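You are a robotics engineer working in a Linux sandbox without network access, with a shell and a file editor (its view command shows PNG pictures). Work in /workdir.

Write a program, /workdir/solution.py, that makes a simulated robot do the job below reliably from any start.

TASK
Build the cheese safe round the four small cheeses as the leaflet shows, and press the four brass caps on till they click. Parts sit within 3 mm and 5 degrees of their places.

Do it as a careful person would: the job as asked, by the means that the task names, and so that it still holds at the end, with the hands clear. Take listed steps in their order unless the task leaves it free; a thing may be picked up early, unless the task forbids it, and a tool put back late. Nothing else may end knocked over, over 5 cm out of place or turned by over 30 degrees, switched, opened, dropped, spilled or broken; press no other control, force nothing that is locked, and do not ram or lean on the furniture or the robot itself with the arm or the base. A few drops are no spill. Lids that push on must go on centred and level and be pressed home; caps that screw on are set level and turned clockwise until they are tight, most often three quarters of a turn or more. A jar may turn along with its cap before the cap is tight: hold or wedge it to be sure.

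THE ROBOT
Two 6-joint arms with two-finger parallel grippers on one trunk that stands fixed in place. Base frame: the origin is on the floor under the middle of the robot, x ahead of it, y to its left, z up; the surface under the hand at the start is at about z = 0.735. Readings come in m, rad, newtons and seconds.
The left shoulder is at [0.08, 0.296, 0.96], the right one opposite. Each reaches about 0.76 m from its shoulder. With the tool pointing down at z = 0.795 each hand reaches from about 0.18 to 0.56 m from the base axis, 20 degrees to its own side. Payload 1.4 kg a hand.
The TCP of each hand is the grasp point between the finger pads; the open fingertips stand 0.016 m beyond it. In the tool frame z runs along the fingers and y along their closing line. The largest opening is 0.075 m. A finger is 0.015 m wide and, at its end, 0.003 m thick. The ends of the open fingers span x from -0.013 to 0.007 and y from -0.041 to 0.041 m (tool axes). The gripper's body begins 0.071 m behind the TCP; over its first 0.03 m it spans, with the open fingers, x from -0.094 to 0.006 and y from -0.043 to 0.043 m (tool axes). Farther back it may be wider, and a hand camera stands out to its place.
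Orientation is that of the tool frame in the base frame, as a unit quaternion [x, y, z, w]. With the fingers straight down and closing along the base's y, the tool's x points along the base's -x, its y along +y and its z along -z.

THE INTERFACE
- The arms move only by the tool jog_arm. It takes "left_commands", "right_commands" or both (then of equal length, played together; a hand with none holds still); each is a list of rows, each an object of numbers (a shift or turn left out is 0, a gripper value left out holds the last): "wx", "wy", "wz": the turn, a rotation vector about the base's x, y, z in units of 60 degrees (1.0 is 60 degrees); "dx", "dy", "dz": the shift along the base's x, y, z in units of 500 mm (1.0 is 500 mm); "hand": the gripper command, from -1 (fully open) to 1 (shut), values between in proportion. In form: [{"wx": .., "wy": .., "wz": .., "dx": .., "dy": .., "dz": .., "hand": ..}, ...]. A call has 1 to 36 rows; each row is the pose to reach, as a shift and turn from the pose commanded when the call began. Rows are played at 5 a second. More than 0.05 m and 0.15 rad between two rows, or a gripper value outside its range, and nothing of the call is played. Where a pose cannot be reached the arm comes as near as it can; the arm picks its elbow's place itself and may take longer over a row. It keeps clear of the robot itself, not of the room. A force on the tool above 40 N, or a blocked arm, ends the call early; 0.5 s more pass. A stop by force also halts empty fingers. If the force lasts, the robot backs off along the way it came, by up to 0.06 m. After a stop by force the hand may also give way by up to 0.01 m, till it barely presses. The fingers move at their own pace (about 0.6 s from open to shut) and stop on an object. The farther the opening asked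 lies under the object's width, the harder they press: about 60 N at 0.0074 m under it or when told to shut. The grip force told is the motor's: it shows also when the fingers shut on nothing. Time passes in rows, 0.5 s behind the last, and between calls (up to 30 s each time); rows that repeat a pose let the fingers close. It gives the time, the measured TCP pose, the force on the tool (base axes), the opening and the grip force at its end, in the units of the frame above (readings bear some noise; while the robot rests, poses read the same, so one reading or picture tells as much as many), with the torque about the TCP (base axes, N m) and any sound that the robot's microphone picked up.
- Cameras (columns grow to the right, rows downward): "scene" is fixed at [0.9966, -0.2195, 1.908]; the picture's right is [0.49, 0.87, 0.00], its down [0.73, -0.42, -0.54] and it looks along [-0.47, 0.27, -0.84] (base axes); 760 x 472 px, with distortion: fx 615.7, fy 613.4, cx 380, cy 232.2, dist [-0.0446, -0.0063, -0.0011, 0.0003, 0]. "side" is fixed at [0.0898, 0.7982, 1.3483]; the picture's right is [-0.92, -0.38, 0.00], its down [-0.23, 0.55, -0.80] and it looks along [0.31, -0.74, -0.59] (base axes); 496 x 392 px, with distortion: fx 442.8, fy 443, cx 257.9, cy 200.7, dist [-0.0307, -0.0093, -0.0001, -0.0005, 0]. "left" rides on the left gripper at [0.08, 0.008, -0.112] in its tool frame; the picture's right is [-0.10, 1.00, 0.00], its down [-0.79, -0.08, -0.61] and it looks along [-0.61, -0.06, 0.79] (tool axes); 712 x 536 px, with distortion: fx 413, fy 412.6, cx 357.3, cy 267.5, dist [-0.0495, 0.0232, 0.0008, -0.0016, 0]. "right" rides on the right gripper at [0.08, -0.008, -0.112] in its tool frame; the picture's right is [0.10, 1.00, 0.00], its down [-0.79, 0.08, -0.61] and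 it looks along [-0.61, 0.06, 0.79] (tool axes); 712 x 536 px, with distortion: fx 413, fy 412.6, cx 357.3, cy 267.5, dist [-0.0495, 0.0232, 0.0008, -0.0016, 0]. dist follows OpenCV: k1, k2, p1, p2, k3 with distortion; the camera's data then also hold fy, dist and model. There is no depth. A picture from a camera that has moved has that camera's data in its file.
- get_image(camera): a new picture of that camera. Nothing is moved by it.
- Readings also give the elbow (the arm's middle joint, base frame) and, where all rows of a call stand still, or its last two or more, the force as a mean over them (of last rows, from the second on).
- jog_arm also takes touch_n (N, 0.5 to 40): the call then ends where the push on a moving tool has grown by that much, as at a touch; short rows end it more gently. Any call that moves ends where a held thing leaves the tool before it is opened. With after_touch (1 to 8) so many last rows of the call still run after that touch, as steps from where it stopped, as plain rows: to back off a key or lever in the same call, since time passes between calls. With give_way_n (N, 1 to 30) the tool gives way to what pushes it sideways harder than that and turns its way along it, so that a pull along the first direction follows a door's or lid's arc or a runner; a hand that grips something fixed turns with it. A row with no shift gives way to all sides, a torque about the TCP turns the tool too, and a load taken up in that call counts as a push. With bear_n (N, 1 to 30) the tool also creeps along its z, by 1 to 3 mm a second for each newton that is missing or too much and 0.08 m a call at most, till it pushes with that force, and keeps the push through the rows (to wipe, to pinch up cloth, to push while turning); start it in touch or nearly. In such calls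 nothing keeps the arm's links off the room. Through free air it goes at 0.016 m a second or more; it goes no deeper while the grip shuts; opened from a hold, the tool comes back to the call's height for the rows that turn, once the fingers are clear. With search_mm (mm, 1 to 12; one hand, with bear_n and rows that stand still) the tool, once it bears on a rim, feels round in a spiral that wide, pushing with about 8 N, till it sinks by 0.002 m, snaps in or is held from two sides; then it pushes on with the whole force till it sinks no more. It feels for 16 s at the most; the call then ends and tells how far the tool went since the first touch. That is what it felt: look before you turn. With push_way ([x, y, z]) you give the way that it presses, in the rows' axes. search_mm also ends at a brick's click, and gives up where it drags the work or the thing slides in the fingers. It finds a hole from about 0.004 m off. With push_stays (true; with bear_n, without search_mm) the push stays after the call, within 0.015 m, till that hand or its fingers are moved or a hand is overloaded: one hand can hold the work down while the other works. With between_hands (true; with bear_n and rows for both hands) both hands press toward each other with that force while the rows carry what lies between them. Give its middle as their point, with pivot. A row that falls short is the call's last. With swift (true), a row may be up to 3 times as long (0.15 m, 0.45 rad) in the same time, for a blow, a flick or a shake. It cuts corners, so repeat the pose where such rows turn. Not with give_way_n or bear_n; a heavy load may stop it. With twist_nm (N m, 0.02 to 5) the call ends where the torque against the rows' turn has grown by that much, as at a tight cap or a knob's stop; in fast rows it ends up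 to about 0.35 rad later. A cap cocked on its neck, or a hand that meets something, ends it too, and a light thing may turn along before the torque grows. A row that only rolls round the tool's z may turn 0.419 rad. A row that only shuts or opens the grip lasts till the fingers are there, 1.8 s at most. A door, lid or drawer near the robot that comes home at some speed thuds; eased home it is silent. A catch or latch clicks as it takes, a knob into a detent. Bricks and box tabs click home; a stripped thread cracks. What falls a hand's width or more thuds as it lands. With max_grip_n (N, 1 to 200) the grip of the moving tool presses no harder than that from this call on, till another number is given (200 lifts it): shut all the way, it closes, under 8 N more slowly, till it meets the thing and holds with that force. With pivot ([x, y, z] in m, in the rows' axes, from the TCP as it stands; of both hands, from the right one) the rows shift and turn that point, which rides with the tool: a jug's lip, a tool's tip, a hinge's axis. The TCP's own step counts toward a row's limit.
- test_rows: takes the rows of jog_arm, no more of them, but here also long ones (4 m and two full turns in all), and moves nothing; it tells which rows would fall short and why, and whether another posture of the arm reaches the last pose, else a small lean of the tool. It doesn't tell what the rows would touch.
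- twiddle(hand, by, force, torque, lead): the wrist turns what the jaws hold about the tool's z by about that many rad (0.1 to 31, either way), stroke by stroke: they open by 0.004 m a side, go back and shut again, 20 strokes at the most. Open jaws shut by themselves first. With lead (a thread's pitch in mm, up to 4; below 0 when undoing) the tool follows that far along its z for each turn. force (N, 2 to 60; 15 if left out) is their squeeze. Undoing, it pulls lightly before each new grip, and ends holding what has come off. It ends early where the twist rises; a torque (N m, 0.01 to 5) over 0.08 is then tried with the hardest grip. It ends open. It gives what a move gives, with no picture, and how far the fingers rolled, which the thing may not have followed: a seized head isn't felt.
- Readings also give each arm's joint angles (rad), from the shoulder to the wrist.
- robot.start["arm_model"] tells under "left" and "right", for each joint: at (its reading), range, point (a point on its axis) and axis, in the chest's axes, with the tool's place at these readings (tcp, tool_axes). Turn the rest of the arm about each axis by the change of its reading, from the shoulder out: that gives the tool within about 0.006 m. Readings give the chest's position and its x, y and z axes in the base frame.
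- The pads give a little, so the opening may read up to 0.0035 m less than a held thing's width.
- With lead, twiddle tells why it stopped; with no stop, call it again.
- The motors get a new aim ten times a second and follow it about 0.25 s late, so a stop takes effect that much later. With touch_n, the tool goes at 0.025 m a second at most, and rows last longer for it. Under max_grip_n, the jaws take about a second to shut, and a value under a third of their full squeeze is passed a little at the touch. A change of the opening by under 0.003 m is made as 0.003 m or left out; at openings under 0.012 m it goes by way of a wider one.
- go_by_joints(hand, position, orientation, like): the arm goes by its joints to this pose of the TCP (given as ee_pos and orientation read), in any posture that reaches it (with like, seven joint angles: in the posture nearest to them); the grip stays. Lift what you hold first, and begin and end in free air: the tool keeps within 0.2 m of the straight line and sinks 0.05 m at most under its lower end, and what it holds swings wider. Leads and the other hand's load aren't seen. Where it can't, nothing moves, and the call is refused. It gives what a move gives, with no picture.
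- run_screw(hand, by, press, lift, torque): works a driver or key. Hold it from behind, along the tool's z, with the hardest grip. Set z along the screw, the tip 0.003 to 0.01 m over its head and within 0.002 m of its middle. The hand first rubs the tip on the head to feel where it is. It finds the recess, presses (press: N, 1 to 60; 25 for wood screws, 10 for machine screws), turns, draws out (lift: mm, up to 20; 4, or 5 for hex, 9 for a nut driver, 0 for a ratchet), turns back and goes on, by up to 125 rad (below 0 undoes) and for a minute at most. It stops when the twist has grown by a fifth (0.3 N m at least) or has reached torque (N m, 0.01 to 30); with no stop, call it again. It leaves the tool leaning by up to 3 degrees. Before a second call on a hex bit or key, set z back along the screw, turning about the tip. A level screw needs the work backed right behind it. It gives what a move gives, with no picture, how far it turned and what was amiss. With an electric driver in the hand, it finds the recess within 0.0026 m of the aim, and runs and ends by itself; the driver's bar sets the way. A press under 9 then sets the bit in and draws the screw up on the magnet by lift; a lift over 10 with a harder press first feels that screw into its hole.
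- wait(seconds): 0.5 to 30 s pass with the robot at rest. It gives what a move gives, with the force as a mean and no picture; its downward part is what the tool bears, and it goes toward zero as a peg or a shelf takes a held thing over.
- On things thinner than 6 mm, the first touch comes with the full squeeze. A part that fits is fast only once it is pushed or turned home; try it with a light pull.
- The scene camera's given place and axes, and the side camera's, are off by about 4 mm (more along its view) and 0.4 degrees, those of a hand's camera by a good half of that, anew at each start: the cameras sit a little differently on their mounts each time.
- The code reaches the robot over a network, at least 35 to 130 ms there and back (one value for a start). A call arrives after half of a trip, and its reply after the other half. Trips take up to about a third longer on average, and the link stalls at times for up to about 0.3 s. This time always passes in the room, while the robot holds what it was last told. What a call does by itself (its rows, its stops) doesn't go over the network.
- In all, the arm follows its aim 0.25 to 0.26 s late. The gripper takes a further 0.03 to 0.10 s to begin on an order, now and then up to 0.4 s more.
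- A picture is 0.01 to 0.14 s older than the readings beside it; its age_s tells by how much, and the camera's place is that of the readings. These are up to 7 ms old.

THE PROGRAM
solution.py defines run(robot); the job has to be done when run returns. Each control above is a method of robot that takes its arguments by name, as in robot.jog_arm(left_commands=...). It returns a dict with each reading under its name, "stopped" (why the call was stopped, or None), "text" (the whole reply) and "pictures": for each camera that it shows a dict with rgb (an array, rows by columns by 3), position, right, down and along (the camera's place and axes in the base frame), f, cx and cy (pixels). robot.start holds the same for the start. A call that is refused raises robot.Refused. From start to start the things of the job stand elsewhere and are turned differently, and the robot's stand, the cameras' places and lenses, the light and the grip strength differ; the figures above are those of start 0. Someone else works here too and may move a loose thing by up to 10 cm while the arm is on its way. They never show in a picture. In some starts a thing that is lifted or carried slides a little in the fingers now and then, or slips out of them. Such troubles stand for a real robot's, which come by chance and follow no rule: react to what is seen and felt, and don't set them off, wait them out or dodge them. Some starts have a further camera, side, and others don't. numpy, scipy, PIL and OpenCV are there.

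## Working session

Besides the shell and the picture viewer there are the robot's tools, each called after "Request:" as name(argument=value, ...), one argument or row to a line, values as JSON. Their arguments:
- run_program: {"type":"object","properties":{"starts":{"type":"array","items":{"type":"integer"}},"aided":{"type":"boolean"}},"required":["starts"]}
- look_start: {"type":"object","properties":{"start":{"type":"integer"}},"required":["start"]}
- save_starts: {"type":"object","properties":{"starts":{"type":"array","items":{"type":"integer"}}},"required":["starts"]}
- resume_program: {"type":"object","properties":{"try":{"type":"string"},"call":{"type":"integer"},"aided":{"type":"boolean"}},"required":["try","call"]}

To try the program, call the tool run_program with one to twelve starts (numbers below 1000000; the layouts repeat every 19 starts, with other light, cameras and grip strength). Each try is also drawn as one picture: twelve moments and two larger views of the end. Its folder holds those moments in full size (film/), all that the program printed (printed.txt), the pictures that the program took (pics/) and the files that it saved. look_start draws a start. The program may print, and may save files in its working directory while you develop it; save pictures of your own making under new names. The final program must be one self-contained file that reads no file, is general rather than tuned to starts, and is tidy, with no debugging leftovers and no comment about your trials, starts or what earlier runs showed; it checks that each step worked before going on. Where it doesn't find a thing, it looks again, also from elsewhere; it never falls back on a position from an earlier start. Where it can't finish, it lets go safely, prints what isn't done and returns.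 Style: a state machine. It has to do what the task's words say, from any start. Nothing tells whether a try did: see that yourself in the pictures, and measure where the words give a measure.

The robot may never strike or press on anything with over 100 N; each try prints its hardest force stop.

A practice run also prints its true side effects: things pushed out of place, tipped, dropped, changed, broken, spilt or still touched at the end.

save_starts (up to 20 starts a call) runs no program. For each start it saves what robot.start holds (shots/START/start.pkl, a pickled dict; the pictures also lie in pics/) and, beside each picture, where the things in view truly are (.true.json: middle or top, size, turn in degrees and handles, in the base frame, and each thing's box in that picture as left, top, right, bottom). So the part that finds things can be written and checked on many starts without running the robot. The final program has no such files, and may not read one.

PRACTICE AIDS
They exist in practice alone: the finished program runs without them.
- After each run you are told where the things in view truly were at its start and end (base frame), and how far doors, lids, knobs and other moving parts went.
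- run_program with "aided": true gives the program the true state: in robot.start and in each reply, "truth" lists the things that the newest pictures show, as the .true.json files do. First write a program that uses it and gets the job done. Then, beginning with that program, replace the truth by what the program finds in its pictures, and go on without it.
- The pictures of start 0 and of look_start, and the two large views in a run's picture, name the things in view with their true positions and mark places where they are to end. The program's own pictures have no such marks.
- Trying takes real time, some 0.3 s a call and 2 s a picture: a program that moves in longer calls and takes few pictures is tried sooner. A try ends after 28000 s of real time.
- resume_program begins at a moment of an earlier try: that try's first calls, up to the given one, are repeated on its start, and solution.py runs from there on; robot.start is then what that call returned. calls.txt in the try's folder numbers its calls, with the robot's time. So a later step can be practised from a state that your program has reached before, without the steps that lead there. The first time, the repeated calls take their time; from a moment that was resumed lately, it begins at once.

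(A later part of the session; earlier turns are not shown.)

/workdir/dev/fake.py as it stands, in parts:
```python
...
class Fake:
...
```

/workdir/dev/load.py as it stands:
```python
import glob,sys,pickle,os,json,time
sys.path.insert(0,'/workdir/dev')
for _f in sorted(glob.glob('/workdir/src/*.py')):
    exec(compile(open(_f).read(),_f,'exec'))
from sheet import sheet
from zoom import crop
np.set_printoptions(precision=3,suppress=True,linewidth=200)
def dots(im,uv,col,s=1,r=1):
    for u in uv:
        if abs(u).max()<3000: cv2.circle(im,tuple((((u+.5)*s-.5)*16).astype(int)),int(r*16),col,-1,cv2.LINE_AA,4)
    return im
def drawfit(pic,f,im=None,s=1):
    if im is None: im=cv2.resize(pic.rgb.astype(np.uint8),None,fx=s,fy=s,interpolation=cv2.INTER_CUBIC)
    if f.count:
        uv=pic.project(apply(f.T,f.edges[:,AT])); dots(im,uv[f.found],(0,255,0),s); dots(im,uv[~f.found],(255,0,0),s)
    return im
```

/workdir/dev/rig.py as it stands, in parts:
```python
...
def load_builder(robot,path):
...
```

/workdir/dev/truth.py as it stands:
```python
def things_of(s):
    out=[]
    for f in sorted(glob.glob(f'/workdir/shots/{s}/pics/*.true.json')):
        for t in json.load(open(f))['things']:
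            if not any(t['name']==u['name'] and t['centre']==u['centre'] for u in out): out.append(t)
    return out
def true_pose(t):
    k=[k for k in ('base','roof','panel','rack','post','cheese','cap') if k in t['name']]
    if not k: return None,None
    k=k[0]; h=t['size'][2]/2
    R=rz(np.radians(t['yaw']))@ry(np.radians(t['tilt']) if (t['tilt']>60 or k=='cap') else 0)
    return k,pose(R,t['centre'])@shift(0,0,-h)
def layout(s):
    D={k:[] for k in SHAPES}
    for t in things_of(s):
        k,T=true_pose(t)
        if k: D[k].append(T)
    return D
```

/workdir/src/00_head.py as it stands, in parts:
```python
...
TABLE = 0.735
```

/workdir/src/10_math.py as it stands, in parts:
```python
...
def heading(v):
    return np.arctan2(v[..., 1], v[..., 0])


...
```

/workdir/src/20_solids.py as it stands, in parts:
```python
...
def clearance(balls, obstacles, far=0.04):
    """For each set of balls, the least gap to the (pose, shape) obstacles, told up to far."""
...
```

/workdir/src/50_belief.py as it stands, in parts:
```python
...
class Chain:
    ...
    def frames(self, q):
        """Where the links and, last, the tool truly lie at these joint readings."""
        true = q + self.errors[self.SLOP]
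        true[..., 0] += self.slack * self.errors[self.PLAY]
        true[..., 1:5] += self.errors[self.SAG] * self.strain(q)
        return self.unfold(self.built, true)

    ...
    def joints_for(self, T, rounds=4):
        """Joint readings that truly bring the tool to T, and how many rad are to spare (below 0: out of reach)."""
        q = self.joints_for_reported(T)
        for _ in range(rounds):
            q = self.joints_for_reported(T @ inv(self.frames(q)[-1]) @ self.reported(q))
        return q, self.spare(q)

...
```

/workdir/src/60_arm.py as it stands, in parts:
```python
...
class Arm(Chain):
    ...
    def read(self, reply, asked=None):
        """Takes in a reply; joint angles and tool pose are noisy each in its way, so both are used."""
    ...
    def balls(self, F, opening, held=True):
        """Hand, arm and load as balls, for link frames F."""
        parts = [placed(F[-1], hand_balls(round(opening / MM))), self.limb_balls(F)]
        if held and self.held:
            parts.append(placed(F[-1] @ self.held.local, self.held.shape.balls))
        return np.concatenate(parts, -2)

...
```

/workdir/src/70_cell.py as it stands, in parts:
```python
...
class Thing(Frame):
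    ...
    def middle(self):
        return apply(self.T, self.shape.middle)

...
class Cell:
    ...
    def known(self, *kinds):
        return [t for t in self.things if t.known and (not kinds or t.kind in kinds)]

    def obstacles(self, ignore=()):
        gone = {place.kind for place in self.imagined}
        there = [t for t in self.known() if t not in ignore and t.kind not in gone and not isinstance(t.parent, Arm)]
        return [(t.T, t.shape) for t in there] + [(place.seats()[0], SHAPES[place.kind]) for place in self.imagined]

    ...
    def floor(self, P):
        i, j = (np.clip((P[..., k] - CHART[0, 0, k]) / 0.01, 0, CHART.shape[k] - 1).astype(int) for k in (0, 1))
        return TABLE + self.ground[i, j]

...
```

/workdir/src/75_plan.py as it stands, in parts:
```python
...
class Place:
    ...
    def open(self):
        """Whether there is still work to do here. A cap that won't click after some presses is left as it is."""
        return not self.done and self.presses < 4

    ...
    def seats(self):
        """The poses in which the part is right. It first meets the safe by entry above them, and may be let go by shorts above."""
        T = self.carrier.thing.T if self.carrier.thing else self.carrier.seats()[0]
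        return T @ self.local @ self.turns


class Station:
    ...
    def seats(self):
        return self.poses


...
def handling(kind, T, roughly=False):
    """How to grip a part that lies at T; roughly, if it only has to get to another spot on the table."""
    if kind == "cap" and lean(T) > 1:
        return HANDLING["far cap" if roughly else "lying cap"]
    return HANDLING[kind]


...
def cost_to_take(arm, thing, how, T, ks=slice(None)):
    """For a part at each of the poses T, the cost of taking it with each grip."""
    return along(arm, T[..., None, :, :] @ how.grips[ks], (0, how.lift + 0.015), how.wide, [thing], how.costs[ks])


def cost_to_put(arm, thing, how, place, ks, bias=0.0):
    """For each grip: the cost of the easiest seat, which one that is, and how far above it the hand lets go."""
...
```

```bash
cd /workdir; cat > dev/why.py <<'E'
import sys
exec(open('/workdir/dev/rig.py').read()); exec(open('/workdir/dev/fake.py').read())
def last(run):
    f=sorted(glob.glob(f'/workdir/runs/{run}/b*.pkl'))[-1]; return run+'/'+os.path.basename(f)
def opened(path): return load_builder(Fake(0),path)
if __name__=='__main__':
  for run in sys.argv[1:]:
    b,st=opened(run if 'pkl' in run else last(run)); cell=b.cell
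    print('==',run,'base',cell.known('base')[0].T[:3,3],round(heading(cell.known('base')[0].T[:3,0])/DEG))
    for t in cell.known('cap'):
        if t.home: print('home'); continue
        out=[]
        for rough in (False,True):
            how=handling('cap',t.T,rough)
            out.append([round(cost_to_take(a,t,how,t.T).min(),1) for a in cell.arms.values()])
        print('cap',t.middle,'axis',t.T[:3,2],'sure',t.sure,'handy',t.handy,out)
    for p in b.steps[-1]:
        if p.thing: continue
        print('place',p.seats()[0][:3,3],[[round(cost_to_put(a,None,HANDLING[h],p,slice(None))[0].min(),1) for a in cell.arms.values()] for h in ('cap','lying cap')])
E
OMP_NUM_THREADS=1 python3 dev/why.py 026_start34 026_start36 026_start22 026_start23 026_start24 026_start25 026_start30 026_start32
```

```text
== 026_start34 base [0.52 0.07 0.73] 0
cap [ 0.53 -0.14  0.74] axis [-0.97 -0.23  0.01] sure True handy False [[np.float64(inf), np.float64(inf)], [np.float64(inf), np.float64(inf)]]
cap [ 0.62 -0.31  0.74] axis [ 0.99  0.16 -0.02] sure True handy False [[np.float64(inf), np.float64(inf)], [np.float64(inf), np.float64(inf)]]
cap [ 0.56 -0.19  0.74] axis [ 0.99 -0.11 -0.03] sure True handy False [[np.float64(inf), np.float64(inf)], [np.float64(inf), np.float64(inf)]]
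cap [ 0.55 -0.27  0.74] axis [ 0.96  0.27 -0.03] sure True handy False [[np.float64(inf), np.float64(inf)], [np.float64(inf), np.float64(inf)]]
place [0.59 0.14 0.88] [[np.float64(0.7), np.float64(inf)], [np.float64(1.3), np.float64(inf)]]
place [0.45 0.14 0.88] [[np.float64(0.6), np.float64(0.7)], [np.float64(0.9), np.float64(1.3)]]
place [ 0.45 -0.    0.88] [[np.float64(0.7), np.float64(0.7)], [np.float64(1.0), np.float64(1.0)]]
place [ 0.59 -0.    0.88] [[np.float64(0.7), np.float64(0.7)], [np.float64(1.3), np.float64(1.3)]]
== 026_start36 base [0.44 0.07 0.74] -1
cap [ 0.6  -0.11  0.74] axis [-0.92  0.4   0.03] sure True handy False [[np.float64(inf), np.float64(inf)], [np.float64(inf), np.float64(inf)]]
cap [ 0.6  -0.04  0.74] axis [-0.99 -0.11  0.02] sure True handy False [[np.float64(inf), np.float64(inf)], [np.float64(inf), np.float64(inf)]]
cap [ 0.62 -0.26  0.74] axis [-0.68 -0.73 -0.01] sure True handy False [[np.float64(inf), np.float64(inf)], [np.float64(inf), np.float64(inf)]]
cap [ 0.5  -0.24  0.74] axis [ 0.44 -0.9  -0.02] sure True handy False [[np.float64(inf), np.float64(inf)], [np.float64(inf), np.float64(inf)]]
place [0.51 0.14 0.89] [[np.float64(0.7), np.float64(0.7)], [np.float64(1.0), np.float64(1.3)]]
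place [0.37 0.14 0.89] [[np.float64(0.6), np.float64(0.7)], [np.float64(0.9), np.float64(1.2)]]
place [ 0.36 -0.    0.89] [[np.float64(0.7), np.float64(0.6)], [np.float64(0.9), np.float64(0.9)]]
place [ 0.5  -0.    0.89] [[np.float64(0.7), np.float64(0.7)], [np.float64(1.1), np.float64(1.0)]]
== 026_start22 base [0.48 0.05 0.73] 0
home
cap [0.63 0.05 0.74] axis [-0.16  0.99  0.  ] sure True handy False [[np.float64(inf), np.float64(inf)], [np.float64(inf), np.float64(inf)]]
home
home
place [ 0.55 -0.02  0.88] [[np.float64(0.8), np.float64(0.7)], [np.float64(1.3), np.float64(1.3)]]
== 026_start23 base [0.46 0.13 0.73] -5
home
home
cap [ 0.65 -0.22  0.74] axis [-0.76 -0.65  0.  ] sure True handy False [[np.float64(inf), np.float64(1.5)], [np.float64(inf), np.float64(inf)]]
home
place [0.4  0.2  0.88] [[np.float64(0.6), np.float64(0.8)], [np.float64(1.0), np.float64(1.4)]]
== 026_start24 base [0.5  0.05 0.73] 69
cap [ 0.73 -0.19  0.74] axis [-0.96 -0.28  0.01] sure True handy False [[np.float64(inf), np.float64(inf)], [np.float64(inf), np.float64(inf)]]
cap [ 0.63 -0.23  0.74] axis [ 0.74  0.67 -0.  ] sure True handy False [[np.float64(inf), np.float64(inf)], [np.float64(inf), np.float64(inf)]]
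home
home
place [0.46 0.14 0.88] [[np.float64(0.6), np.float64(0.8)], [np.float64(1.0), np.float64(1.4)]]
place [ 0.54 -0.04  0.88] [[np.float64(0.8), np.float64(0.7)], [np.float64(1.3), np.float64(1.3)]]
== 026_start25 base [0.49 0.07 0.74] 0
home
home
cap [ 0.63 -0.29  0.74] axis [-0.67 -0.74 -0.  ] sure True handy False [[np.float64(inf), np.float64(inf)], [np.float64(inf), np.float64(inf)]]
cap [ 0.7  -0.24  0.74] axis [ 0.58 -0.82  0.01] sure True handy False [[np.float64(inf), np.float64(inf)], [np.float64(inf), np.float64(inf)]]
place [ 0.42 -0.    0.88] [[np.float64(0.7), np.float64(0.7)], [np.float64(1.0), np.float64(1.0)]]
place [ 0.56 -0.    0.89] [[np.float64(0.7), np.float64(0.7)], [np.float64(1.3), np.float64(1.3)]]
== 026_start30 base [0.49 0.09 0.74] 0
home
home
home
cap [0.65 0.02 0.74] axis [-0.1   0.99 -0.03] sure True handy False [[np.float64(inf), np.float64(inf)], [np.float64(inf), np.float64(inf)]]
place [0.55 0.02 0.89] [[np.float64(0.7), np.float64(0.7)], [np.float64(1.2), np.float64(1.2)]]
== 026_start32 base [0.55 0.06 0.73] 74
cap [ 0.65 -0.27  0.74] axis [ 0.21  0.98 -0.01] sure True handy False [[np.float64(inf), np.float64(1.6)], [np.float64(inf), np.float64(inf)]]
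home
cap [ 0.73 -0.32  0.74] axis [0.06 1.   0.01] sure True handy False [[np.float64(inf), np.float64(inf)], [np.float64(inf), np.float64(inf)]]
home
place [ 0.59 -0.03  0.88] [[np.float64(0.7), np.float64(0.7)], [np.float64(1.3), np.float64(1.3)]]
place [0.63 0.11 0.88] [[np.float64(0.7), np.float64(inf)], [np.float64(1.3), np.float64(inf)]]
```

```bash
cd /workdir; cat src/00_head.py src/25_parts.py src/26_hand.py; cat > /tmp/a.py <<'E'
__name__='x'
exec(open('/workdir/dev/why.py').read())
for run in '026_start34 026_start36 026_start22 026_start23 026_start24 026_start25 026_start30 026_start32'.split():
    b,st=opened(last(run)); cell=b.cell
    for t in cell.known('cap'):
        if t.home: continue
        how=HANDLING['lying cap']; T=t.T@how.grips
        for a in [cell.right]:
            q,sp=a.joints_for(T,2); ok=sp>.05
            if not ok.any(): print(run,t.middle,'no ik'); continue
            F=a.frames(q[ok]); balls=a.balls(F,how.wide,False)
            print(run,(t.middle*1000).round(1),'ik',ok.sum(),'obst',clearance(balls,cell.obstacles([t]),.025).max()*1000,'floor',((balls[...,2]-balls[...,3]-cell.floor(balls)).min(1)).max()*1000,'ground',(cell.floor(t.middle[None])-TABLE)*1000)
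E
OMP_NUM_THREADS=1 python3 /tmp/a.py
```

```text
"""Build the little cheese safe: rack, cheeses, posts, panels, roof and caps, in the leaflet's order."""
import collections
import contextlib
import functools
import itertools

import cv2
import numpy as np
from scipy.spatial import ConvexHull
from scipy.spatial.transform import Rotation

MM = 0.001
DEG = np.pi / 180
UP = np.array([0.0, 0.0, 1.0])
SIDES = ("left", "right")
TABLE = 0.735



# ---------------------------------------------------------------- the kit
# Sizes are in mm. Each part's origin is the middle of its foot, with z up as it stands in the safe.

SOCKET, RING, RECESS, BASE_TOP, SHOULDER, POST_TOP, DECK, PLATE = 70, 30, 7, 28, 15, 125, 9, 11


def carried(E, T):
    """Edge samples moved by a pose."""
    return np.c_[apply(T, E[:, AT]), (E[:, 3:CUE].reshape(-1, 3) @ T[:3, :3].T).reshape(-1, 9), E[:, CUE]]


def all_round(edges, turns=(0, 1, 2, 3)):
    """Edge samples repeated at quarter turns about z."""
    return [carried(np.vstack(edges), pose(rz(k * np.pi / 2))) for k in turns]


def base_shape():
    slab = Solid(np.array([(*(c * r), z) for c in CORNERS for r, z in ((88, 0), (90, 2.6), (90, 27.8), (89.8, BASE_TOP))]) * MM)
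    sockets = [oblong(6.35, 6.35, BASE_TOP, WHITE, at=SOCKET * c, hole=True, pitch=2.5) for c in CORNERS]
    brim = line((90, -90, 27), (90, 90, 27), -UP, (1, 0, 0), DARK, 12)
    return Shape([box(90, 90, (0, BASE_TOP - RECESS))]
                 + [box(90, (56.5 * s, 90 * s), (0, BASE_TOP)) for s in (1, -1)]
                 + [box((56.5 * s, 90 * s), 90, (0, BASE_TOP)) for s in (1, -1)],
                 [oblong(56.5, 56.5, BASE_TOP, LIGHT, hole=True, pitch=7)] + sockets + all_round([brim]), [(slab, WHITE)])


def rack_shape():
    middles = np.arange(-5, 6) * 10.4
    slats = np.vstack([line((-55, y, DECK), (55, y, DECK), (0, -1, 0), UP, LIGHT if y < 55 else ANY, 9) for y in middles + 3.5])
    slats = slats[np.abs(np.linalg.norm(np.abs(slats[:, :2]) / MM - RING, axis=1) - 23) > 5]
    ends = [line((55.6, y - 3, DECK), (55.6, y + 3, DECK), (-1, 0, 0), UP, ANY)[:1] for y in middles]
    out = circle(1 / MM, 0, BRASS, count=20)[:, AT]
    rings = [samples((out * r + (RING, RING, z)) * MM, np.cross(UP, out), out * (22.9 - r) + UP * (11.5 - z), out * side, BRASS)
             for r, z, side in ((23.8, DECK, 1), (22, 14, 1), (22, DECK, -1), (23.8, 14, -1))]
    peg = drum((7, DECK), (7, 46), (4.5, 49), sides=16)
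    return Shape([box(55.5, 55.5, (0, DECK)), peg], all_round([slats] + ends, (0, 2)) + all_round(rings))


def cheese_shape(cue):
    body = drum((18.3, 0), (20.5, 8), (20.5, 18), (18.3, 26), sides=20)
    return Shape([body], [circle(18.2, 26, ANY, count=16)], [(body, cue)], rough=0.7)


def post_shape():
    out, edges = (1, 0, 0), [line((11, 11, SHOULDER), (11, 11, POST_TOP), (-1, -1, 0), (0, 0, 0), ANY, 8)]
    for s in (1, -1):
        edges += [line((11, 3.2 * s, SHOULDER), (11, 3.2 * s, POST_TOP), (0, s, 0), out, LIGHT, 8),
                  line((11, 3.2 * s, POST_TOP), (11, 11 * s, POST_TOP), (-1, 0, 0), UP, ANY),
                  line((11, 3.2 * s, POST_TOP), (6, 3.2 * s, POST_TOP), (0, s, 0), UP, ANY),
                  line((11, 3.2 * s, SHOULDER), (11, 11 * s, SHOULDER), UP, out, ANY, 2.5)]
    pin = drum((3.9, POST_TOP), (3.9, 145.6), (1.8, 148), sides=16)
    return Shape([box(11, 11, (SHOULDER, POST_TOP)), box(6, 6, (0, SHOULDER)), pin], all_round(edges), [(pin, BRASS)])


def panel_shape():
    half, tip, top, edges = 58.25, 63.5, 109, []
    pane = np.array([(46.3, 6, 13.5), (46.3, 6, 96), (-46.3, 6, 96), (-46.3, 6, 13.5)])
    for s in (1, -1):
        face, end, back = np.array([0, s, 0]), np.array([1, 0, 0]), (0, -s, 0)
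        edges += [line((0, 6 * s, top), (half, 6 * s, top), back, UP, GREEN, 7),
                  line((half, 6 * s, top), (half, 2 * s, top), -end, UP, GREEN),
                  line((0, 6 * s, 0), (half, 6 * s, 0), UP, face, GREEN, 7)]
        for x, y in ((half, 6 * s), (tip, 2.55 * s)):
            edges += [line((x, y, 5), (x, y, top - 5), *sides, GREEN, 11) for sides in ((back, end), (-end, face))]
    edges += [line(a, b, np.cross((0, 1, 0), b - a), (0, 1, 0), GREEN, 9) for a, b in zip(pane, np.roll(pane, -1, 0))]
    bars = [box(half, 6, (0, 13)), box(half, 6, (96, top))]
    bars += [box((a * s, b * s), thick, (0, top)) for s in (1, -1) for a, b, thick in ((46.3, half, 6), (half, tip, 2.55))]
    return Shape(bars + [box(half, 0.2, (0, top))], all_round(edges, (0, 2)), painted=bars)


def roof_shape():
    hip = Solid(np.array([(*(c * r), z) for c in CORNERS for r, z in ((56, PLATE), (45.1, 23))]) * MM)
    knob = drum((10, 31), (13, 35), (13, 44), (11.5, 47), (6, 49), sides=20)
    holes = [circle(5.1, PLATE, LIGHT, at=SOCKET * c, hole=True, count=12) for c in CORNERS]
    ridges = [line((r, -r, z), (r, r, z), inward, facing, ANY, 16) for r, z, inward, facing in
              ((86, PLATE, -UP, (1, 0, 0)), (56, PLATE, UP, unit((1, 0, 0.2))), (45.1, 23, (-1, 0, 0), unit((1, 0, 0.2))))]
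    plate = box(86, 86, (0, PLATE))
    return Shape([plate, hip, drum((8, 23), (8, 31)), knob], all_round(ridges) + holes, [(plate, GLOSSY), (knob, ANY)])


def cap_shape():
    body = drum((9, 0), (9, 15.4), (6.2, 20), (1, 24), sides=20)
    return Shape([body], [circle(4.4, 0, LIGHT, hole=True, count=10, facing=-UP)], [(body, BRASS)])


def leaflet_shape():
    """The card leans back from its lower edge, which runs along y."""
    corners = np.array([(0, 210, 5), (0, -210, 5), (149, -210, 262), (149, 210, 262)])
    card = Solid(np.vstack([corners, corners + (3, 0, -2)]) * MM)
    foot = box((0, 190), 210, (0, 3))
    struts = Solid(np.vstack([card.corners, foot.corners]) * (1, 0.5, 1))
    edges = [line(corners[k], corners[(k + 1) % 4], corners.mean(0) - corners[k], (0, 0, 0), ANY, 14) for k in (1, 2, 3)]
    return Shape([card, foot, struts], edges + [oblong(95, 210, 3, WHITE, at=(95, 0), pitch=10)], rough=1.5)


def slab_shape(half_x, half_y, height):
    body = box(half_x, half_y, (0, height))
    return Shape([body], [], [(body, DARK)])


SHAPES = {"base": base_shape(), "roof": roof_shape(), "panel": panel_shape(), "rack": rack_shape(), "post": post_shape(),
          "cheese": cheese_shape(WHITE), "shaded cheese": cheese_shape(ANY), "cap": cap_shape(), "leaflet": leaflet_shape(),
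          "stand": slab_shape(104, 25, 21), "holder": slab_shape(96, 75, 18)}
ROWS = {"stand": ("post", [shift(k * 0.052, 0, 0.006) for k in (-1.5, -0.5, 0.5, 1.5)]),
        "holder": ("panel", [pose(rz(np.pi / 2), (k * 0.05, 0, 0.0045)) for k in (-1.5, -0.5, 0.5, 1.5)])}


def joined(shape, parts):
    """One shape from a shape and the (pose, shape) parts that stand in it."""
    def moving(T, solid):
        return Solid(apply(T, solid.corners))

    parts = [(np.eye(4), shape), *parts]
    return Shape([moving(T, s) for T, part in parts for s in part.solids], [carried(part.edges, T) for T, part in parts],
                 [(moving(T, s), cue) for T, part in parts for s, cue in part.rims],
                 painted=[moving(T, s) for T, part in parts for s in part.painted])


def row_shape(kind):
    """A stand or holder with its four parts in it."""
    return joined(SHAPES[kind], [(T, SHAPES[ROWS[kind][0]]) for T in ROWS[kind][1]])


# ---------------------------------------------------------------- the hand
# A finger's sections, in mm along the tool's z: its rear edge's x, and its inner and outer face's y from the pad.

FINGER = np.array([(15.2, -4.5, 0, 2.6), (11.3, -8, 0, 3.2), (1.5, -17, 0, 5), (-12.2, -29, 0.8, 7.4),
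                   (-30, -45.4, 1.9, 14.8), (-44, -62, 2.5, 20.7), (-57, -94, 3, 25), (-71, -94, 3, 25)])
FINGER_FRONT, WIDEST = 6.5, 0.075
MOUNTS = {"left": pose(rot([-0.49668, -0.54725, 1.60188]), [0.0795, 0.0079, -0.1112]),
          "right": pose(rot([-0.53382, -0.48385, 1.41534]), [0.0795, -0.0077, -0.112])}


@functools.lru_cache(maxsize=None)
def hand_shape(opening_mm):
    """The gripper as it hides things from a camera, and the outline of its fingers."""
    solids, edges = [box((-95, 8), 50, (-110, -68)), box((-20, 9), 50, (-75, -56))], []
    for s in (1, -1):
        def at(x, y, z):
            return np.array([x, s * (opening_mm / 2 + y), z])
        for rows in (FINGER[:4], FINGER[3:6], FINGER[5:]):
            solids.append(Solid([at(x, y, z) * MM for z, rear, *faces in rows for x in (rear, FINGER_FRONT) for y in faces]))
        for (z0, rear0, inner0, outer0), (z1, rear1, inner1, outer1) in zip(FINGER[:5], FINGER[1:6]):
            edges.append(line(at(FINGER_FRONT, outer0, z0), at(FINGER_FRONT, outer1, z1), (0, -s, 0), (0, 0, 0), DARK, 2.5))
            if z1 > -40:
                edges.append(line(at(rear0, inner0, z0), at(rear1, inner1, z1), (0, s, 0), (0, 0, 0), DARK, 3))
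        edges.append(line(at(FINGER_FRONT, 0, 15), at(-4.5, 0, 15), (0, s, 0), (0, 0, 0), DARK, 2.5))
    return Shape(solids, edges)


@functools.lru_cache(maxsize=None)
def hand_balls(opening_mm):
    """The gripper and its camera as balls (x, y, z, radius), to keep them clear of things."""
    balls = []
    for z in (15.2, 10, 4, -3, -11, -20, -30, -42, -55, -68):
        rear, inner, outer = (np.interp(-z, -FINGER[:, 0], FINGER[:, k]) for k in (1, 2, 3))
        r = min((outer - inner) / 2, 7)
        for x in np.linspace(rear + r, FINGER_FRONT - r, int((FINGER_FRONT - rear) / (4 + r)) + 2):
            balls += [(x, s * (opening_mm / 2 + y), min(z, 15.2 - r), r) for s in (1, -1) for y in {inner + r, outer - r}]
    balls += [(x, y, -80, 13) for x in np.linspace(-82, -4, 5) for y in np.linspace(-36, 36, 5)]
    balls += [(-44, 0, z, 36) for z in (-110, -135, -160)]
    balls += [(x, 0, -123, 10) for x in (0, 20, 40, 60)] + [(87, y, -122, 18) for y in (-9, 9)]
    return np.array(balls) * MM


LIMBS = [(1, Shape([box(45, 45, (-40, 310))])), (2, Shape([box(42, 42, (-45, 290))])), (3, Shape([box(38, 38, (-30, 110))])),
         (5, Shape([box(32, 32, (-20, 70))]))]
026_start34 [ 534.1 -139.3  742.6] ik 38 obst 20.156042375103702 floor 0.8749492304934714 ground [0.]
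026_start34 [ 616.2 -308.3  741.7] ik 30 obst 25.0 floor -0.04497574291151274 ground [0.]
026_start34 [ 559.5 -187.6  742.5] ik 36 obst 22.536799293453168 floor 0.8840886565102402 ground [0.]
026_start34 [ 548.4 -274.2  742.6] ik 38 obst 25.0 floor 1.0951930777893804 ground [0.]
026_start36 [ 595.8 -105.5  743.4] ik 27 obst 25.0 floor 1.423345456077696 ground [0.]
026_start36 [601.  -44.  743.3] ik 24 obst 25.0 floor 1.2856964698504392 ground [0.]
026_start36 [ 616.3 -259.8  742.4] ik 30 obst 25.0 floor 0.4298230120541868 ground [0.]
026_start36 [ 501.7 -235.4  742.5] ik 100 obst 25.0 floor 1.2729109960196716 ground [0.]
026_start22 [0.63 0.05 0.74] no ik
026_start23 [ 646.6 -221.1  743.5] ik 26 obst 25.0 floor 1.5368056786858597 ground [0.]
026_start24 [ 734.  -189.7  741.9] ik 12 obst 16.047308923797 floor -0.1453288455279811 ground [0.]
026_start24 [ 633.4 -227.5  743.1] ik 27 obst 25.0 floor 1.1508816103245056 ground [0.]
026_start25 [ 630.9 -289.1  742.7] ik 26 obst 25.0 floor 0.8869767184843669 ground [0.]
026_start25 [ 702.3 -241.4  741.9] ik 4 obst 25.0 floor -0.22904723620187362 ground [0.]
026_start30 [0.65 0.02 0.74] no ik
026_start32 [ 653.2 -273.7  743.4] ik 21 obst 25.0 floor 1.5380713699624238 ground [0.]
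026_start32 [ 0.73 -0.32  0.74] no ik
```

```bash
cd /workdir; cat dev/ed.py; for n in 28; do echo == $n; tail -12 runs/026_start$n/log.txt | cut -c1-200; ls runs/026_start$n | tail -20; done; echo; grep -v "look\|again\|found" runs/026_start26/log.txt | sed -n 1,400p | cut -c1-200 | tail -60
```

```text
def sub(p,*pairs):
    p='/workdir/src/'+p if '/' not in p else p
    s=open(p).read()
    for a,b in pairs:
        assert s.count(a)==1,(p,a,s.count(a)); s=s.replace(a,b)
    open(p,'w').write(s)
def block(p,a,b,new):
    p='/workdir/src/'+p if '/' not in p else p
    s=open(p).read(); i=s.index(a); j=len(s) if b is None else s.index(b,i+1); open(p,'w').write(s[:i]+new+s[j:])
== 28
[36] press [-1.34  3.14 -0.71  0.36  0.24  0.01] [-1.9  -1.97  5.82]
[38] look left 0.3s base0 n228 s0.93 x3 d0.1,0.2,0.0 r0.0 | !panel1 n135 s0.58 x2 d0.1,0.0,0.2 r0.0 | panel0 n122 s0.70 x2 d0.1,-0.0,0.1 r0.0 | panel2 n83 s0.81 x3 d0.5,0.1,0.4 r0.1 | rack0 n167 s0.77
[38]    offset [ 1.76 -0.23  2.71  0.15  0.28  0.2 ] ERR 0.9 0.7 1.2 yaw 0.2 tilt 0.3/0.0
[39] look right 0.5s base0 n185 s0.98 x5 d-0.4,1.3,1.1 r0.2 | rack0 n265 s0.68 x4 d-0.3,0.2,0.7 r0.2 | panel1 n28 s0.97 x0 d0.1,-0.1,-0.0 r0.0 | panel2 n84 s0.70 x1 d0.1,-0.1,0.3 r0.1 | rack0 n265 s0.
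[39]    offset [ 1.08 -1.08  1.39 -0.26  0.06  0.39] ERR 0.1 0.1 -0.1 yaw 0.4 tilt 0.3/0.0
[39] == release
[41] == inspect
[42] look left 0.2s base0 n235 s0.91 x1 d0.1,0.1,0.0 r0.0 | panel1 n135 s0.65 x3 d0.1,0.0,0.2 r0.0 | panel0 n122 s0.77 x2 d0.1,-0.1,0.1 r0.0 | roof0 n110 s0.83 x5 d0.4,0.0,0.1 r0.1 | rack0 n210 s0.78 
[42]    offset [ 1.01 -0.99  0.99 -0.56  0.82  0.24] ERR 1.4 0.3 0.5 yaw 0.2 tilt 1.0/0.0
[43] look right 0.2s base0 n178 s0.98 x1 d-0.4,-0.2,-0.0 r0.1 | rack0 n260 s0.73 x4 d-0.2,0.1,0.4 r0.7 | panel1 n32 s0.94 x0 d0.0,-0.1,-0.0 r0.0 | panel2 n94 s0.77 x0 d-0.0,-0.0,0.0 r0.0
[43]    offset [ 0.83 -0.88  1.3  -0.29  0.17  0.44] ERR 0.9 0.2 0.8 yaw 0.4 tilt 0.3/0.0
[43] == choose
log.txt
pics
printed.txt
s0005.pkl
s0006.pkl
s0008.pkl
s0010.pkl
s0012.pkl
s0014.pkl
s0017.pkl
s0019.pkl
s0023.pkl
s0025.pkl
s0027.pkl
s0028.pkl
s0038.pkl
s0039.pkl
s0042.pkl
s0043.pkl
solution.py

[70] == survey
[72] == survey
[74] == survey
[76] == survey
[78] == survey
[78] == survey
[80] == survey
[82] == survey
[82] == survey
[84] == survey
[86] == survey
[88] == survey
[90] == survey
[90] == survey
[92] == survey
[94] == survey
[96] == survey
[98] == survey
[100] == survey
[100] == survey
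[102] == survey
[104] == survey
[106] == survey
[108] == survey
[110] == survey
[112] == survey
[114] == survey
[114] == survey
[116] == survey
[116] == overview
[124] == survey
[126] == survey
[128] == survey
[130] == survey
[132] == survey
[134] == survey
[136] == survey
[136] == choose
[136] move rack right 0.6 [ 0.59 -0.09  0.74] [0.48 0.11 0.76] Place tilt 29 29 [ 0.  0. 38.] 0.0
[136] == reach
[139] reach True True 0.0 0.0
[139] == grasp
[143] grasp miss [ 0.3  -0.65  1.35] opening 12.6 58.0
[145] in hand [ 0.3   0.01  0.83 -0.26 -0.07  0.11]
[145] == carry
[146] TROUBLE right hand out of reach, approached as far as the arm can
[146] == recover
[146] == recover
[146] == recover
[146] == recover
[146] == recover
[146] == recover
[146] == recover
[146] == recover
[146] == recover
[146] == recover
[146] == recover
[146] == recover
[146] == recover
[146] == end
```

```bash
cd /workdir; tail -5 runs/026_start26/calls.txt | cut -c1-400; grep -n "found\|again" runs/026_start26/log.txt | cut -c1-100 | head -70; grep -n "TROUBLE" runs/026_start2[47]/log.txt runs/026_start36/log.txt | cut -c1-200; cat src/50_belief.py | sed -n 95,201p
```

```text
145 490.1 s get_image
146 494.6 s jog_arm
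147 515.8 s jog_arm
148 516.9 s go_by_joints
149 524.2 s jog_arm
3:[0]   found base [0.48 0.11 0.75] 1.31
4:[0]   found holder [0.41 0.34 0.79] 1.26
5:[0]   found stand [0.6  0.33 0.81] 0.94
6:[0]   found leaflet [0.78 0.08 0.87] 1.3
7:[0]   found rack [ 0.59 -0.08  0.76] 0.98
8:[0]   found cheese [0.34 0.1  0.75] 1.48
9:[0]   found cheese [0.28 0.2  0.75] 1.43
10:[0]   found cheese [0.34 0.03 0.75] 1.42
11:[0]   found cheese [ 0.41 -0.05  0.75] 1.36
12:[0]   found cap [0.63 0.01 0.75] 1.38
13:[0]   found cap [ 0.74 -0.21  0.75] 1.37
14:[0]   found cap [ 0.48 -0.06  0.74] 1.24
15:[0]   found cap [ 0.55 -0.23  0.74] 1.03
17:[0]   found roof [ 0.4  -0.23  0.76] 1.32
19:[0]   again cheese [0.34 0.09 0.75]
20:[0]   again cheese [0.29 0.2  0.75]
21:[0]   found cheese [0.29 0.2  0.75] 1.31
22:[0]   found cheese [0.34 0.09 0.75] 1.17
28:[8]   again rack [ 0.59 -0.09  0.76]
29:[8]   again cheese [ 0.41 -0.05  0.75]
30:[8]   again cap [ 0.49 -0.06  0.74]
31:[8]   found rack [ 0.59 -0.09  0.76] 1.08
32:[8]   found cheese [ 0.41 -0.05  0.75] 1.31
33:[8]   found cap [ 0.49 -0.06  0.74] 1.46
35:[11]   again cheese [0.34 0.02 0.75]
36:[11]   found cheese [0.34 0.02 0.75] 1.4
47:[21]   again cheese [0.28 0.2  0.75]
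48:[21]   found cheese [0.28 0.2  0.75] 1.35
51:[23]   again cap [0.64 0.01 0.75]
52:[23]   found cap [0.64 0.02 0.74] 1.42
55:[25]   again cap [ 0.75 -0.21  0.75]
56:[25]   again cap [ 0.55 -0.23  0.74]
57:[25]   found cap [ 0.75 -0.22  0.75] 1.17
58:[25]   found cap [ 0.56 -0.23  0.74] 1.14
158:[119]   found leaflet [0.79 0.08 0.87] 1.3
172:[134]   found leaflet [0.78 0.23 0.87] 0.84
189:[146] TROUBLE it found no way there; nothing moved
191:[146] TROUBLE it found no way there; nothing moved
193:[146] TROUBLE it found no way there; nothing moved
195:[146] TROUBLE it found no way there; nothing moved
197:[146] TROUBLE it found no way there; nothing moved
199:[146] TROUBLE it found no way there; nothing moved
201:[146] TROUBLE it found no way there; nothing moved
203:[146] TROUBLE it found no way there; nothing moved
205:[146] TROUBLE it found no way there; nothing moved
207:[146] TROUBLE it found no way there; nothing moved
209:[146] TROUBLE it found no way there; nothing moved
211:[146] TROUBLE it found no way there; nothing moved
213:[146] TROUBLE it found no way there; nothing moved
runs/026_start24/log.txt:667:[539] TROUBLE right hand out of reach, approached as far as the arm can
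runs/026_start24/log.txt:672:[542] TROUBLE right hand out of reach, approached as far as the arm can
runs/026_start24/log.txt:674:[544] TROUBLE right hand out of reach, approached as far as the arm can
runs/026_start24/log.txt:676:[546] TROUBLE right hand out of reach, approached as far as the arm can
runs/026_start27/log.txt:303:[243] TROUBLE row 1 steps farther than a row can; nothing moved
runs/026_start27/log.txt:717:[610] TROUBLE the panel rests on a post
runs/026_start27/log.txt:842:[720] TROUBLE lost sight of the cap
runs/026_start27/log.txt:851:[727] TROUBLE lost sight of the cap
runs/026_start27/log.txt:856:[733] TROUBLE left hand out of reach, approached as far as the arm can
runs/026_start27/log.txt:858:[735] TROUBLE right hand out of reach, approached as far as the arm can
runs/026_start27/log.txt:860:[737] TROUBLE right hand out of reach, approached as far as the arm can
runs/026_start27/log.txt:862:[739] TROUBLE right hand out of reach, approached as far as the arm can
runs/026_start27/log.txt:864:[741] TROUBLE right hand out of reach, approached as far as the arm can
runs/026_start27/log.txt:866:[743] TROUBLE right hand out of reach, approached as far as the arm can
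runs/026_start27/log.txt:868:[745] TROUBLE right hand out of reach, approached as far as the arm can
runs/026_start27/log.txt:870:[747] TROUBLE right hand out of reach, approached as far as the arm can
runs/026_start27/log.txt:872:[749] TROUBLE right hand out of reach, approached as far as the arm can
runs/026_start27/log.txt:874:[751] TROUBLE right hand out of reach, approached as far as the arm can
runs/026_start36/log.txt:224:[164] TROUBLE right hand out of reach, approached as far as the arm can
runs/026_start36/log.txt:233:[172] TROUBLE right hand out of reach, approached as far as the arm can
runs/026_start36/log.txt:242:[180] TROUBLE right hand out of reach, approached as far as the arm can
runs/026_start36/log.txt:250:[186] TROUBLE right hand out of reach, approached as far as the arm can
runs/026_start36/log.txt:259:[194] TROUBLE right hand out of reach, approached as far as the arm can
LOWEST = np.array([-2.5, -1.5359, 0.0349, -1.5359, -1.5359, -2.0595])
HIGHEST = np.array([2.5, 2.0595, 3.0543, 1.5359, 1.5359, 2.0595])
WEIGHTS = ((1, 0.13, 1.2), (2, 0.12, 1.0), (3, 0.04, 0.45), (4, 0.03, 0.4), (5, 0.08, 0.6))   # link, reach, kg


class Chain:
    """An arm's links: as its motors report them, and as they truly lie, which is learnt from pictures."""

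    LINKS, SAG, PLAY, SLOP = slice(0, 36), slice(36, 40), 40, slice(41, 47)
    SLOP_SIZE = np.array([0.1, 0.07, 0.08, 0.12, 0.1, 0.1]) * DEG

    def __init__(self, belief, side, q):
        self.belief, self.q, self.slack = belief, q, 0.0
        self.root = np.array([0.06, 0.3 if side == "left" else -0.3, 0.96])
        self.drawn = [shift(*self.root), shift(0.02, 0, 0), pose(ry(-BEND), (0, 0, UPPER_ARM)),
                      pose(ry(BEND), (0, 0, FOREARM)), shift(0, 0, WRIST), np.eye(4)]
        self.errors = np.zeros(47)
        self.errors[self.SAG], self.errors[self.PLAY] = np.array([0.03, 0.03, 0.4, 0.4]) * DEG, 0.15 * DEG
        links = np.repeat([(7 * MM, 0.7 * DEG)] + [(0.7 * MM, 0.08 * DEG)] * 5, 3, 1)
        links[np.arange(6), 3 + np.array(JOINT_AXES)] = np.array([1.5, 1.5, 1.5, 2.5, 2.5, 3]) * DEG
        belief.add(self, np.diag(np.r_[links.ravel(), np.array([0.06, 0.08, 0.25, 0.3, 0.05]) * DEG, self.SLOP_SIZE] ** 2))
        self.correct(0)

    def correct(self, change):
        self.errors += change
        self.built = [D @ step_pose(e) for D, e in zip(self.drawn, self.errors[self.LINKS].reshape(6, 6))]

    @staticmethod
    def unfold(links, q):
        frames = [np.eye(4)]
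        for j, link in enumerate(links):
            frames.append(frames[-1] @ link @ pose(turn_about(JOINT_AXES[j], q[..., j])))
        return frames[1:] + [frames[-1] @ WRIST_TO_TCP]

    def reported(self, q):
        """The tool's pose as the robot reads and takes it."""
        return self.unfold(self.drawn, q)[-1]

    def strain(self, q):
        """The torques that the arm's weight puts on shoulder, elbow and wrist."""
        F = self.unfold(self.drawn, q)
        moments = [(k, kg * 9.81, F[k][..., :3, 3] + reach * F[k][..., :3, 2]) for k, reach, kg in WEIGHTS]
        return np.stack([sum(w * (np.cross(UP, p - F[j][..., :3, 3]) * F[j][..., :3, JOINT_AXES[j]]).sum(-1)
                             for k, w, p in moments if k >= j) for j in range(1, 5)], -1)

    def frames(self, q):
        """Where the links and, last, the tool truly lie at these joint readings."""
        true = q + self.errors[self.SLOP]
        true[..., 0] += self.slack * self.errors[self.PLAY]
        true[..., 1:5] += self.errors[self.SAG] * self.strain(q)
        return self.unfold(self.built, true)

    @property
    def T(self):
        return self.frames(self.q)[-1]

    def locate(self):
        F = self.frames(self.q)
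        back, own = inv(F[-1]), np.zeros((6, len(self.errors)))
        for j in range(6):
            own[:, 6 * j:6 * j + 6] = adjoint(back @ (F[j - 1] if j else np.eye(4)) @ self.built[j])
        joints = own[:, np.arange(6) * 6 + 3 + JOINT_AXES]
        own[:, self.SAG], own[:, self.PLAY], own[:, self.SLOP] = joints[:, 1:5] * self.strain(self.q), joints[:, 0] * self.slack, joints
        J = np.zeros((6, len(self.belief.cov)))
        J[:, self.block] = own
        return F[-1], J

    def advance(self, q, asked=None):
        """The joints now read q, after being asked along some postures. What was learnt about their slop fades.
        The swing joint has play: the arm trails its motor, from -1 to 1 times that play."""
        asked = q[None] if asked is None else asked
        way = np.maximum(np.abs(asked - self.q).max(0) - 0.3 * DEG, np.abs(q - self.q))
        keep = np.exp(-(way + 0.3 * way.max()) / (np.array([1, 12, 12, 12, 12, 5]) * DEG))
        block = slice(self.block.start + self.SLOP.start, self.block.stop)
        J = np.zeros((6, len(self.belief.cov)))
        J[:, block] = np.diag(keep)
        self.belief.rewrite(block, J, np.diag(self.SLOP_SIZE ** 2 * (1 - keep ** 2)))
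        self.errors[self.SLOP] *= keep
        friction, swing = min(abs(asked[-1, 0] - q[0]), 0.4 * DEG), self.q[0]
        for aim, lag in [(a, friction + 0.02 * DEG) for a in asked[:, 0]] + [(q[0], 0.08 * DEG)]:
            step = np.clip(swing, aim - lag, aim + lag) - swing
            swing, self.slack = swing + step, np.clip(self.slack - step / max(self.errors[self.PLAY], 0.05 * DEG), -1, 1)
        self.q = q

    def joints_for_reported(self, T):
        """Joint readings for reported tool poses; out of reach, those of the stretched arm."""
        W = (T @ inv(WRIST_TO_TCP))[..., :3, 3] - self.root
        swing = heading(W)
        M = rz(-swing) @ T[..., :3, :3]
        yaw, pitch = -np.arcsin(np.clip(M[..., 1, 2], -1, 1)), np.arctan2(M[..., 0, 2], M[..., 2, 2]) % (2 * np.pi)
        N = rx(-yaw) @ ry(-pitch) @ M
        out, up = np.hypot(W[..., 0], W[..., 1]) - 0.02 - WRIST * np.sin(pitch), W[..., 2] - WRIST * np.cos(pitch)
        fold = np.arccos(np.clip((out ** 2 + up ** 2 - UPPER_ARM ** 2 - FOREARM ** 2) / (2 * UPPER_ARM * FOREARM), -1, 1))
        shoulder = np.arctan2(out, up) - np.arctan2(FOREARM * np.sin(fold), UPPER_ARM + FOREARM * np.cos(fold))
        return np.stack([swing, shoulder, fold + BEND, pitch - shoulder - fold - BEND, yaw, heading(N[..., 0])], -1)

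    def joints_for(self, T, rounds=4):
        """Joint readings that truly bring the tool to T, and how many rad are to spare (below 0: out of reach)."""
        q = self.joints_for_reported(T)
        for _ in range(rounds):
            q = self.joints_for_reported(T @ inv(self.frames(q)[-1]) @ self.reported(q))
        return q, self.spare(q)

    @staticmethod
    def spare(q):
        limits = np.minimum(q - LOWEST, HIGHEST - q).min(-1)
        return np.minimum(np.minimum(limits, q[..., 2] - BEND - 0.15), 1.35 - np.abs(q[..., 4]))
```

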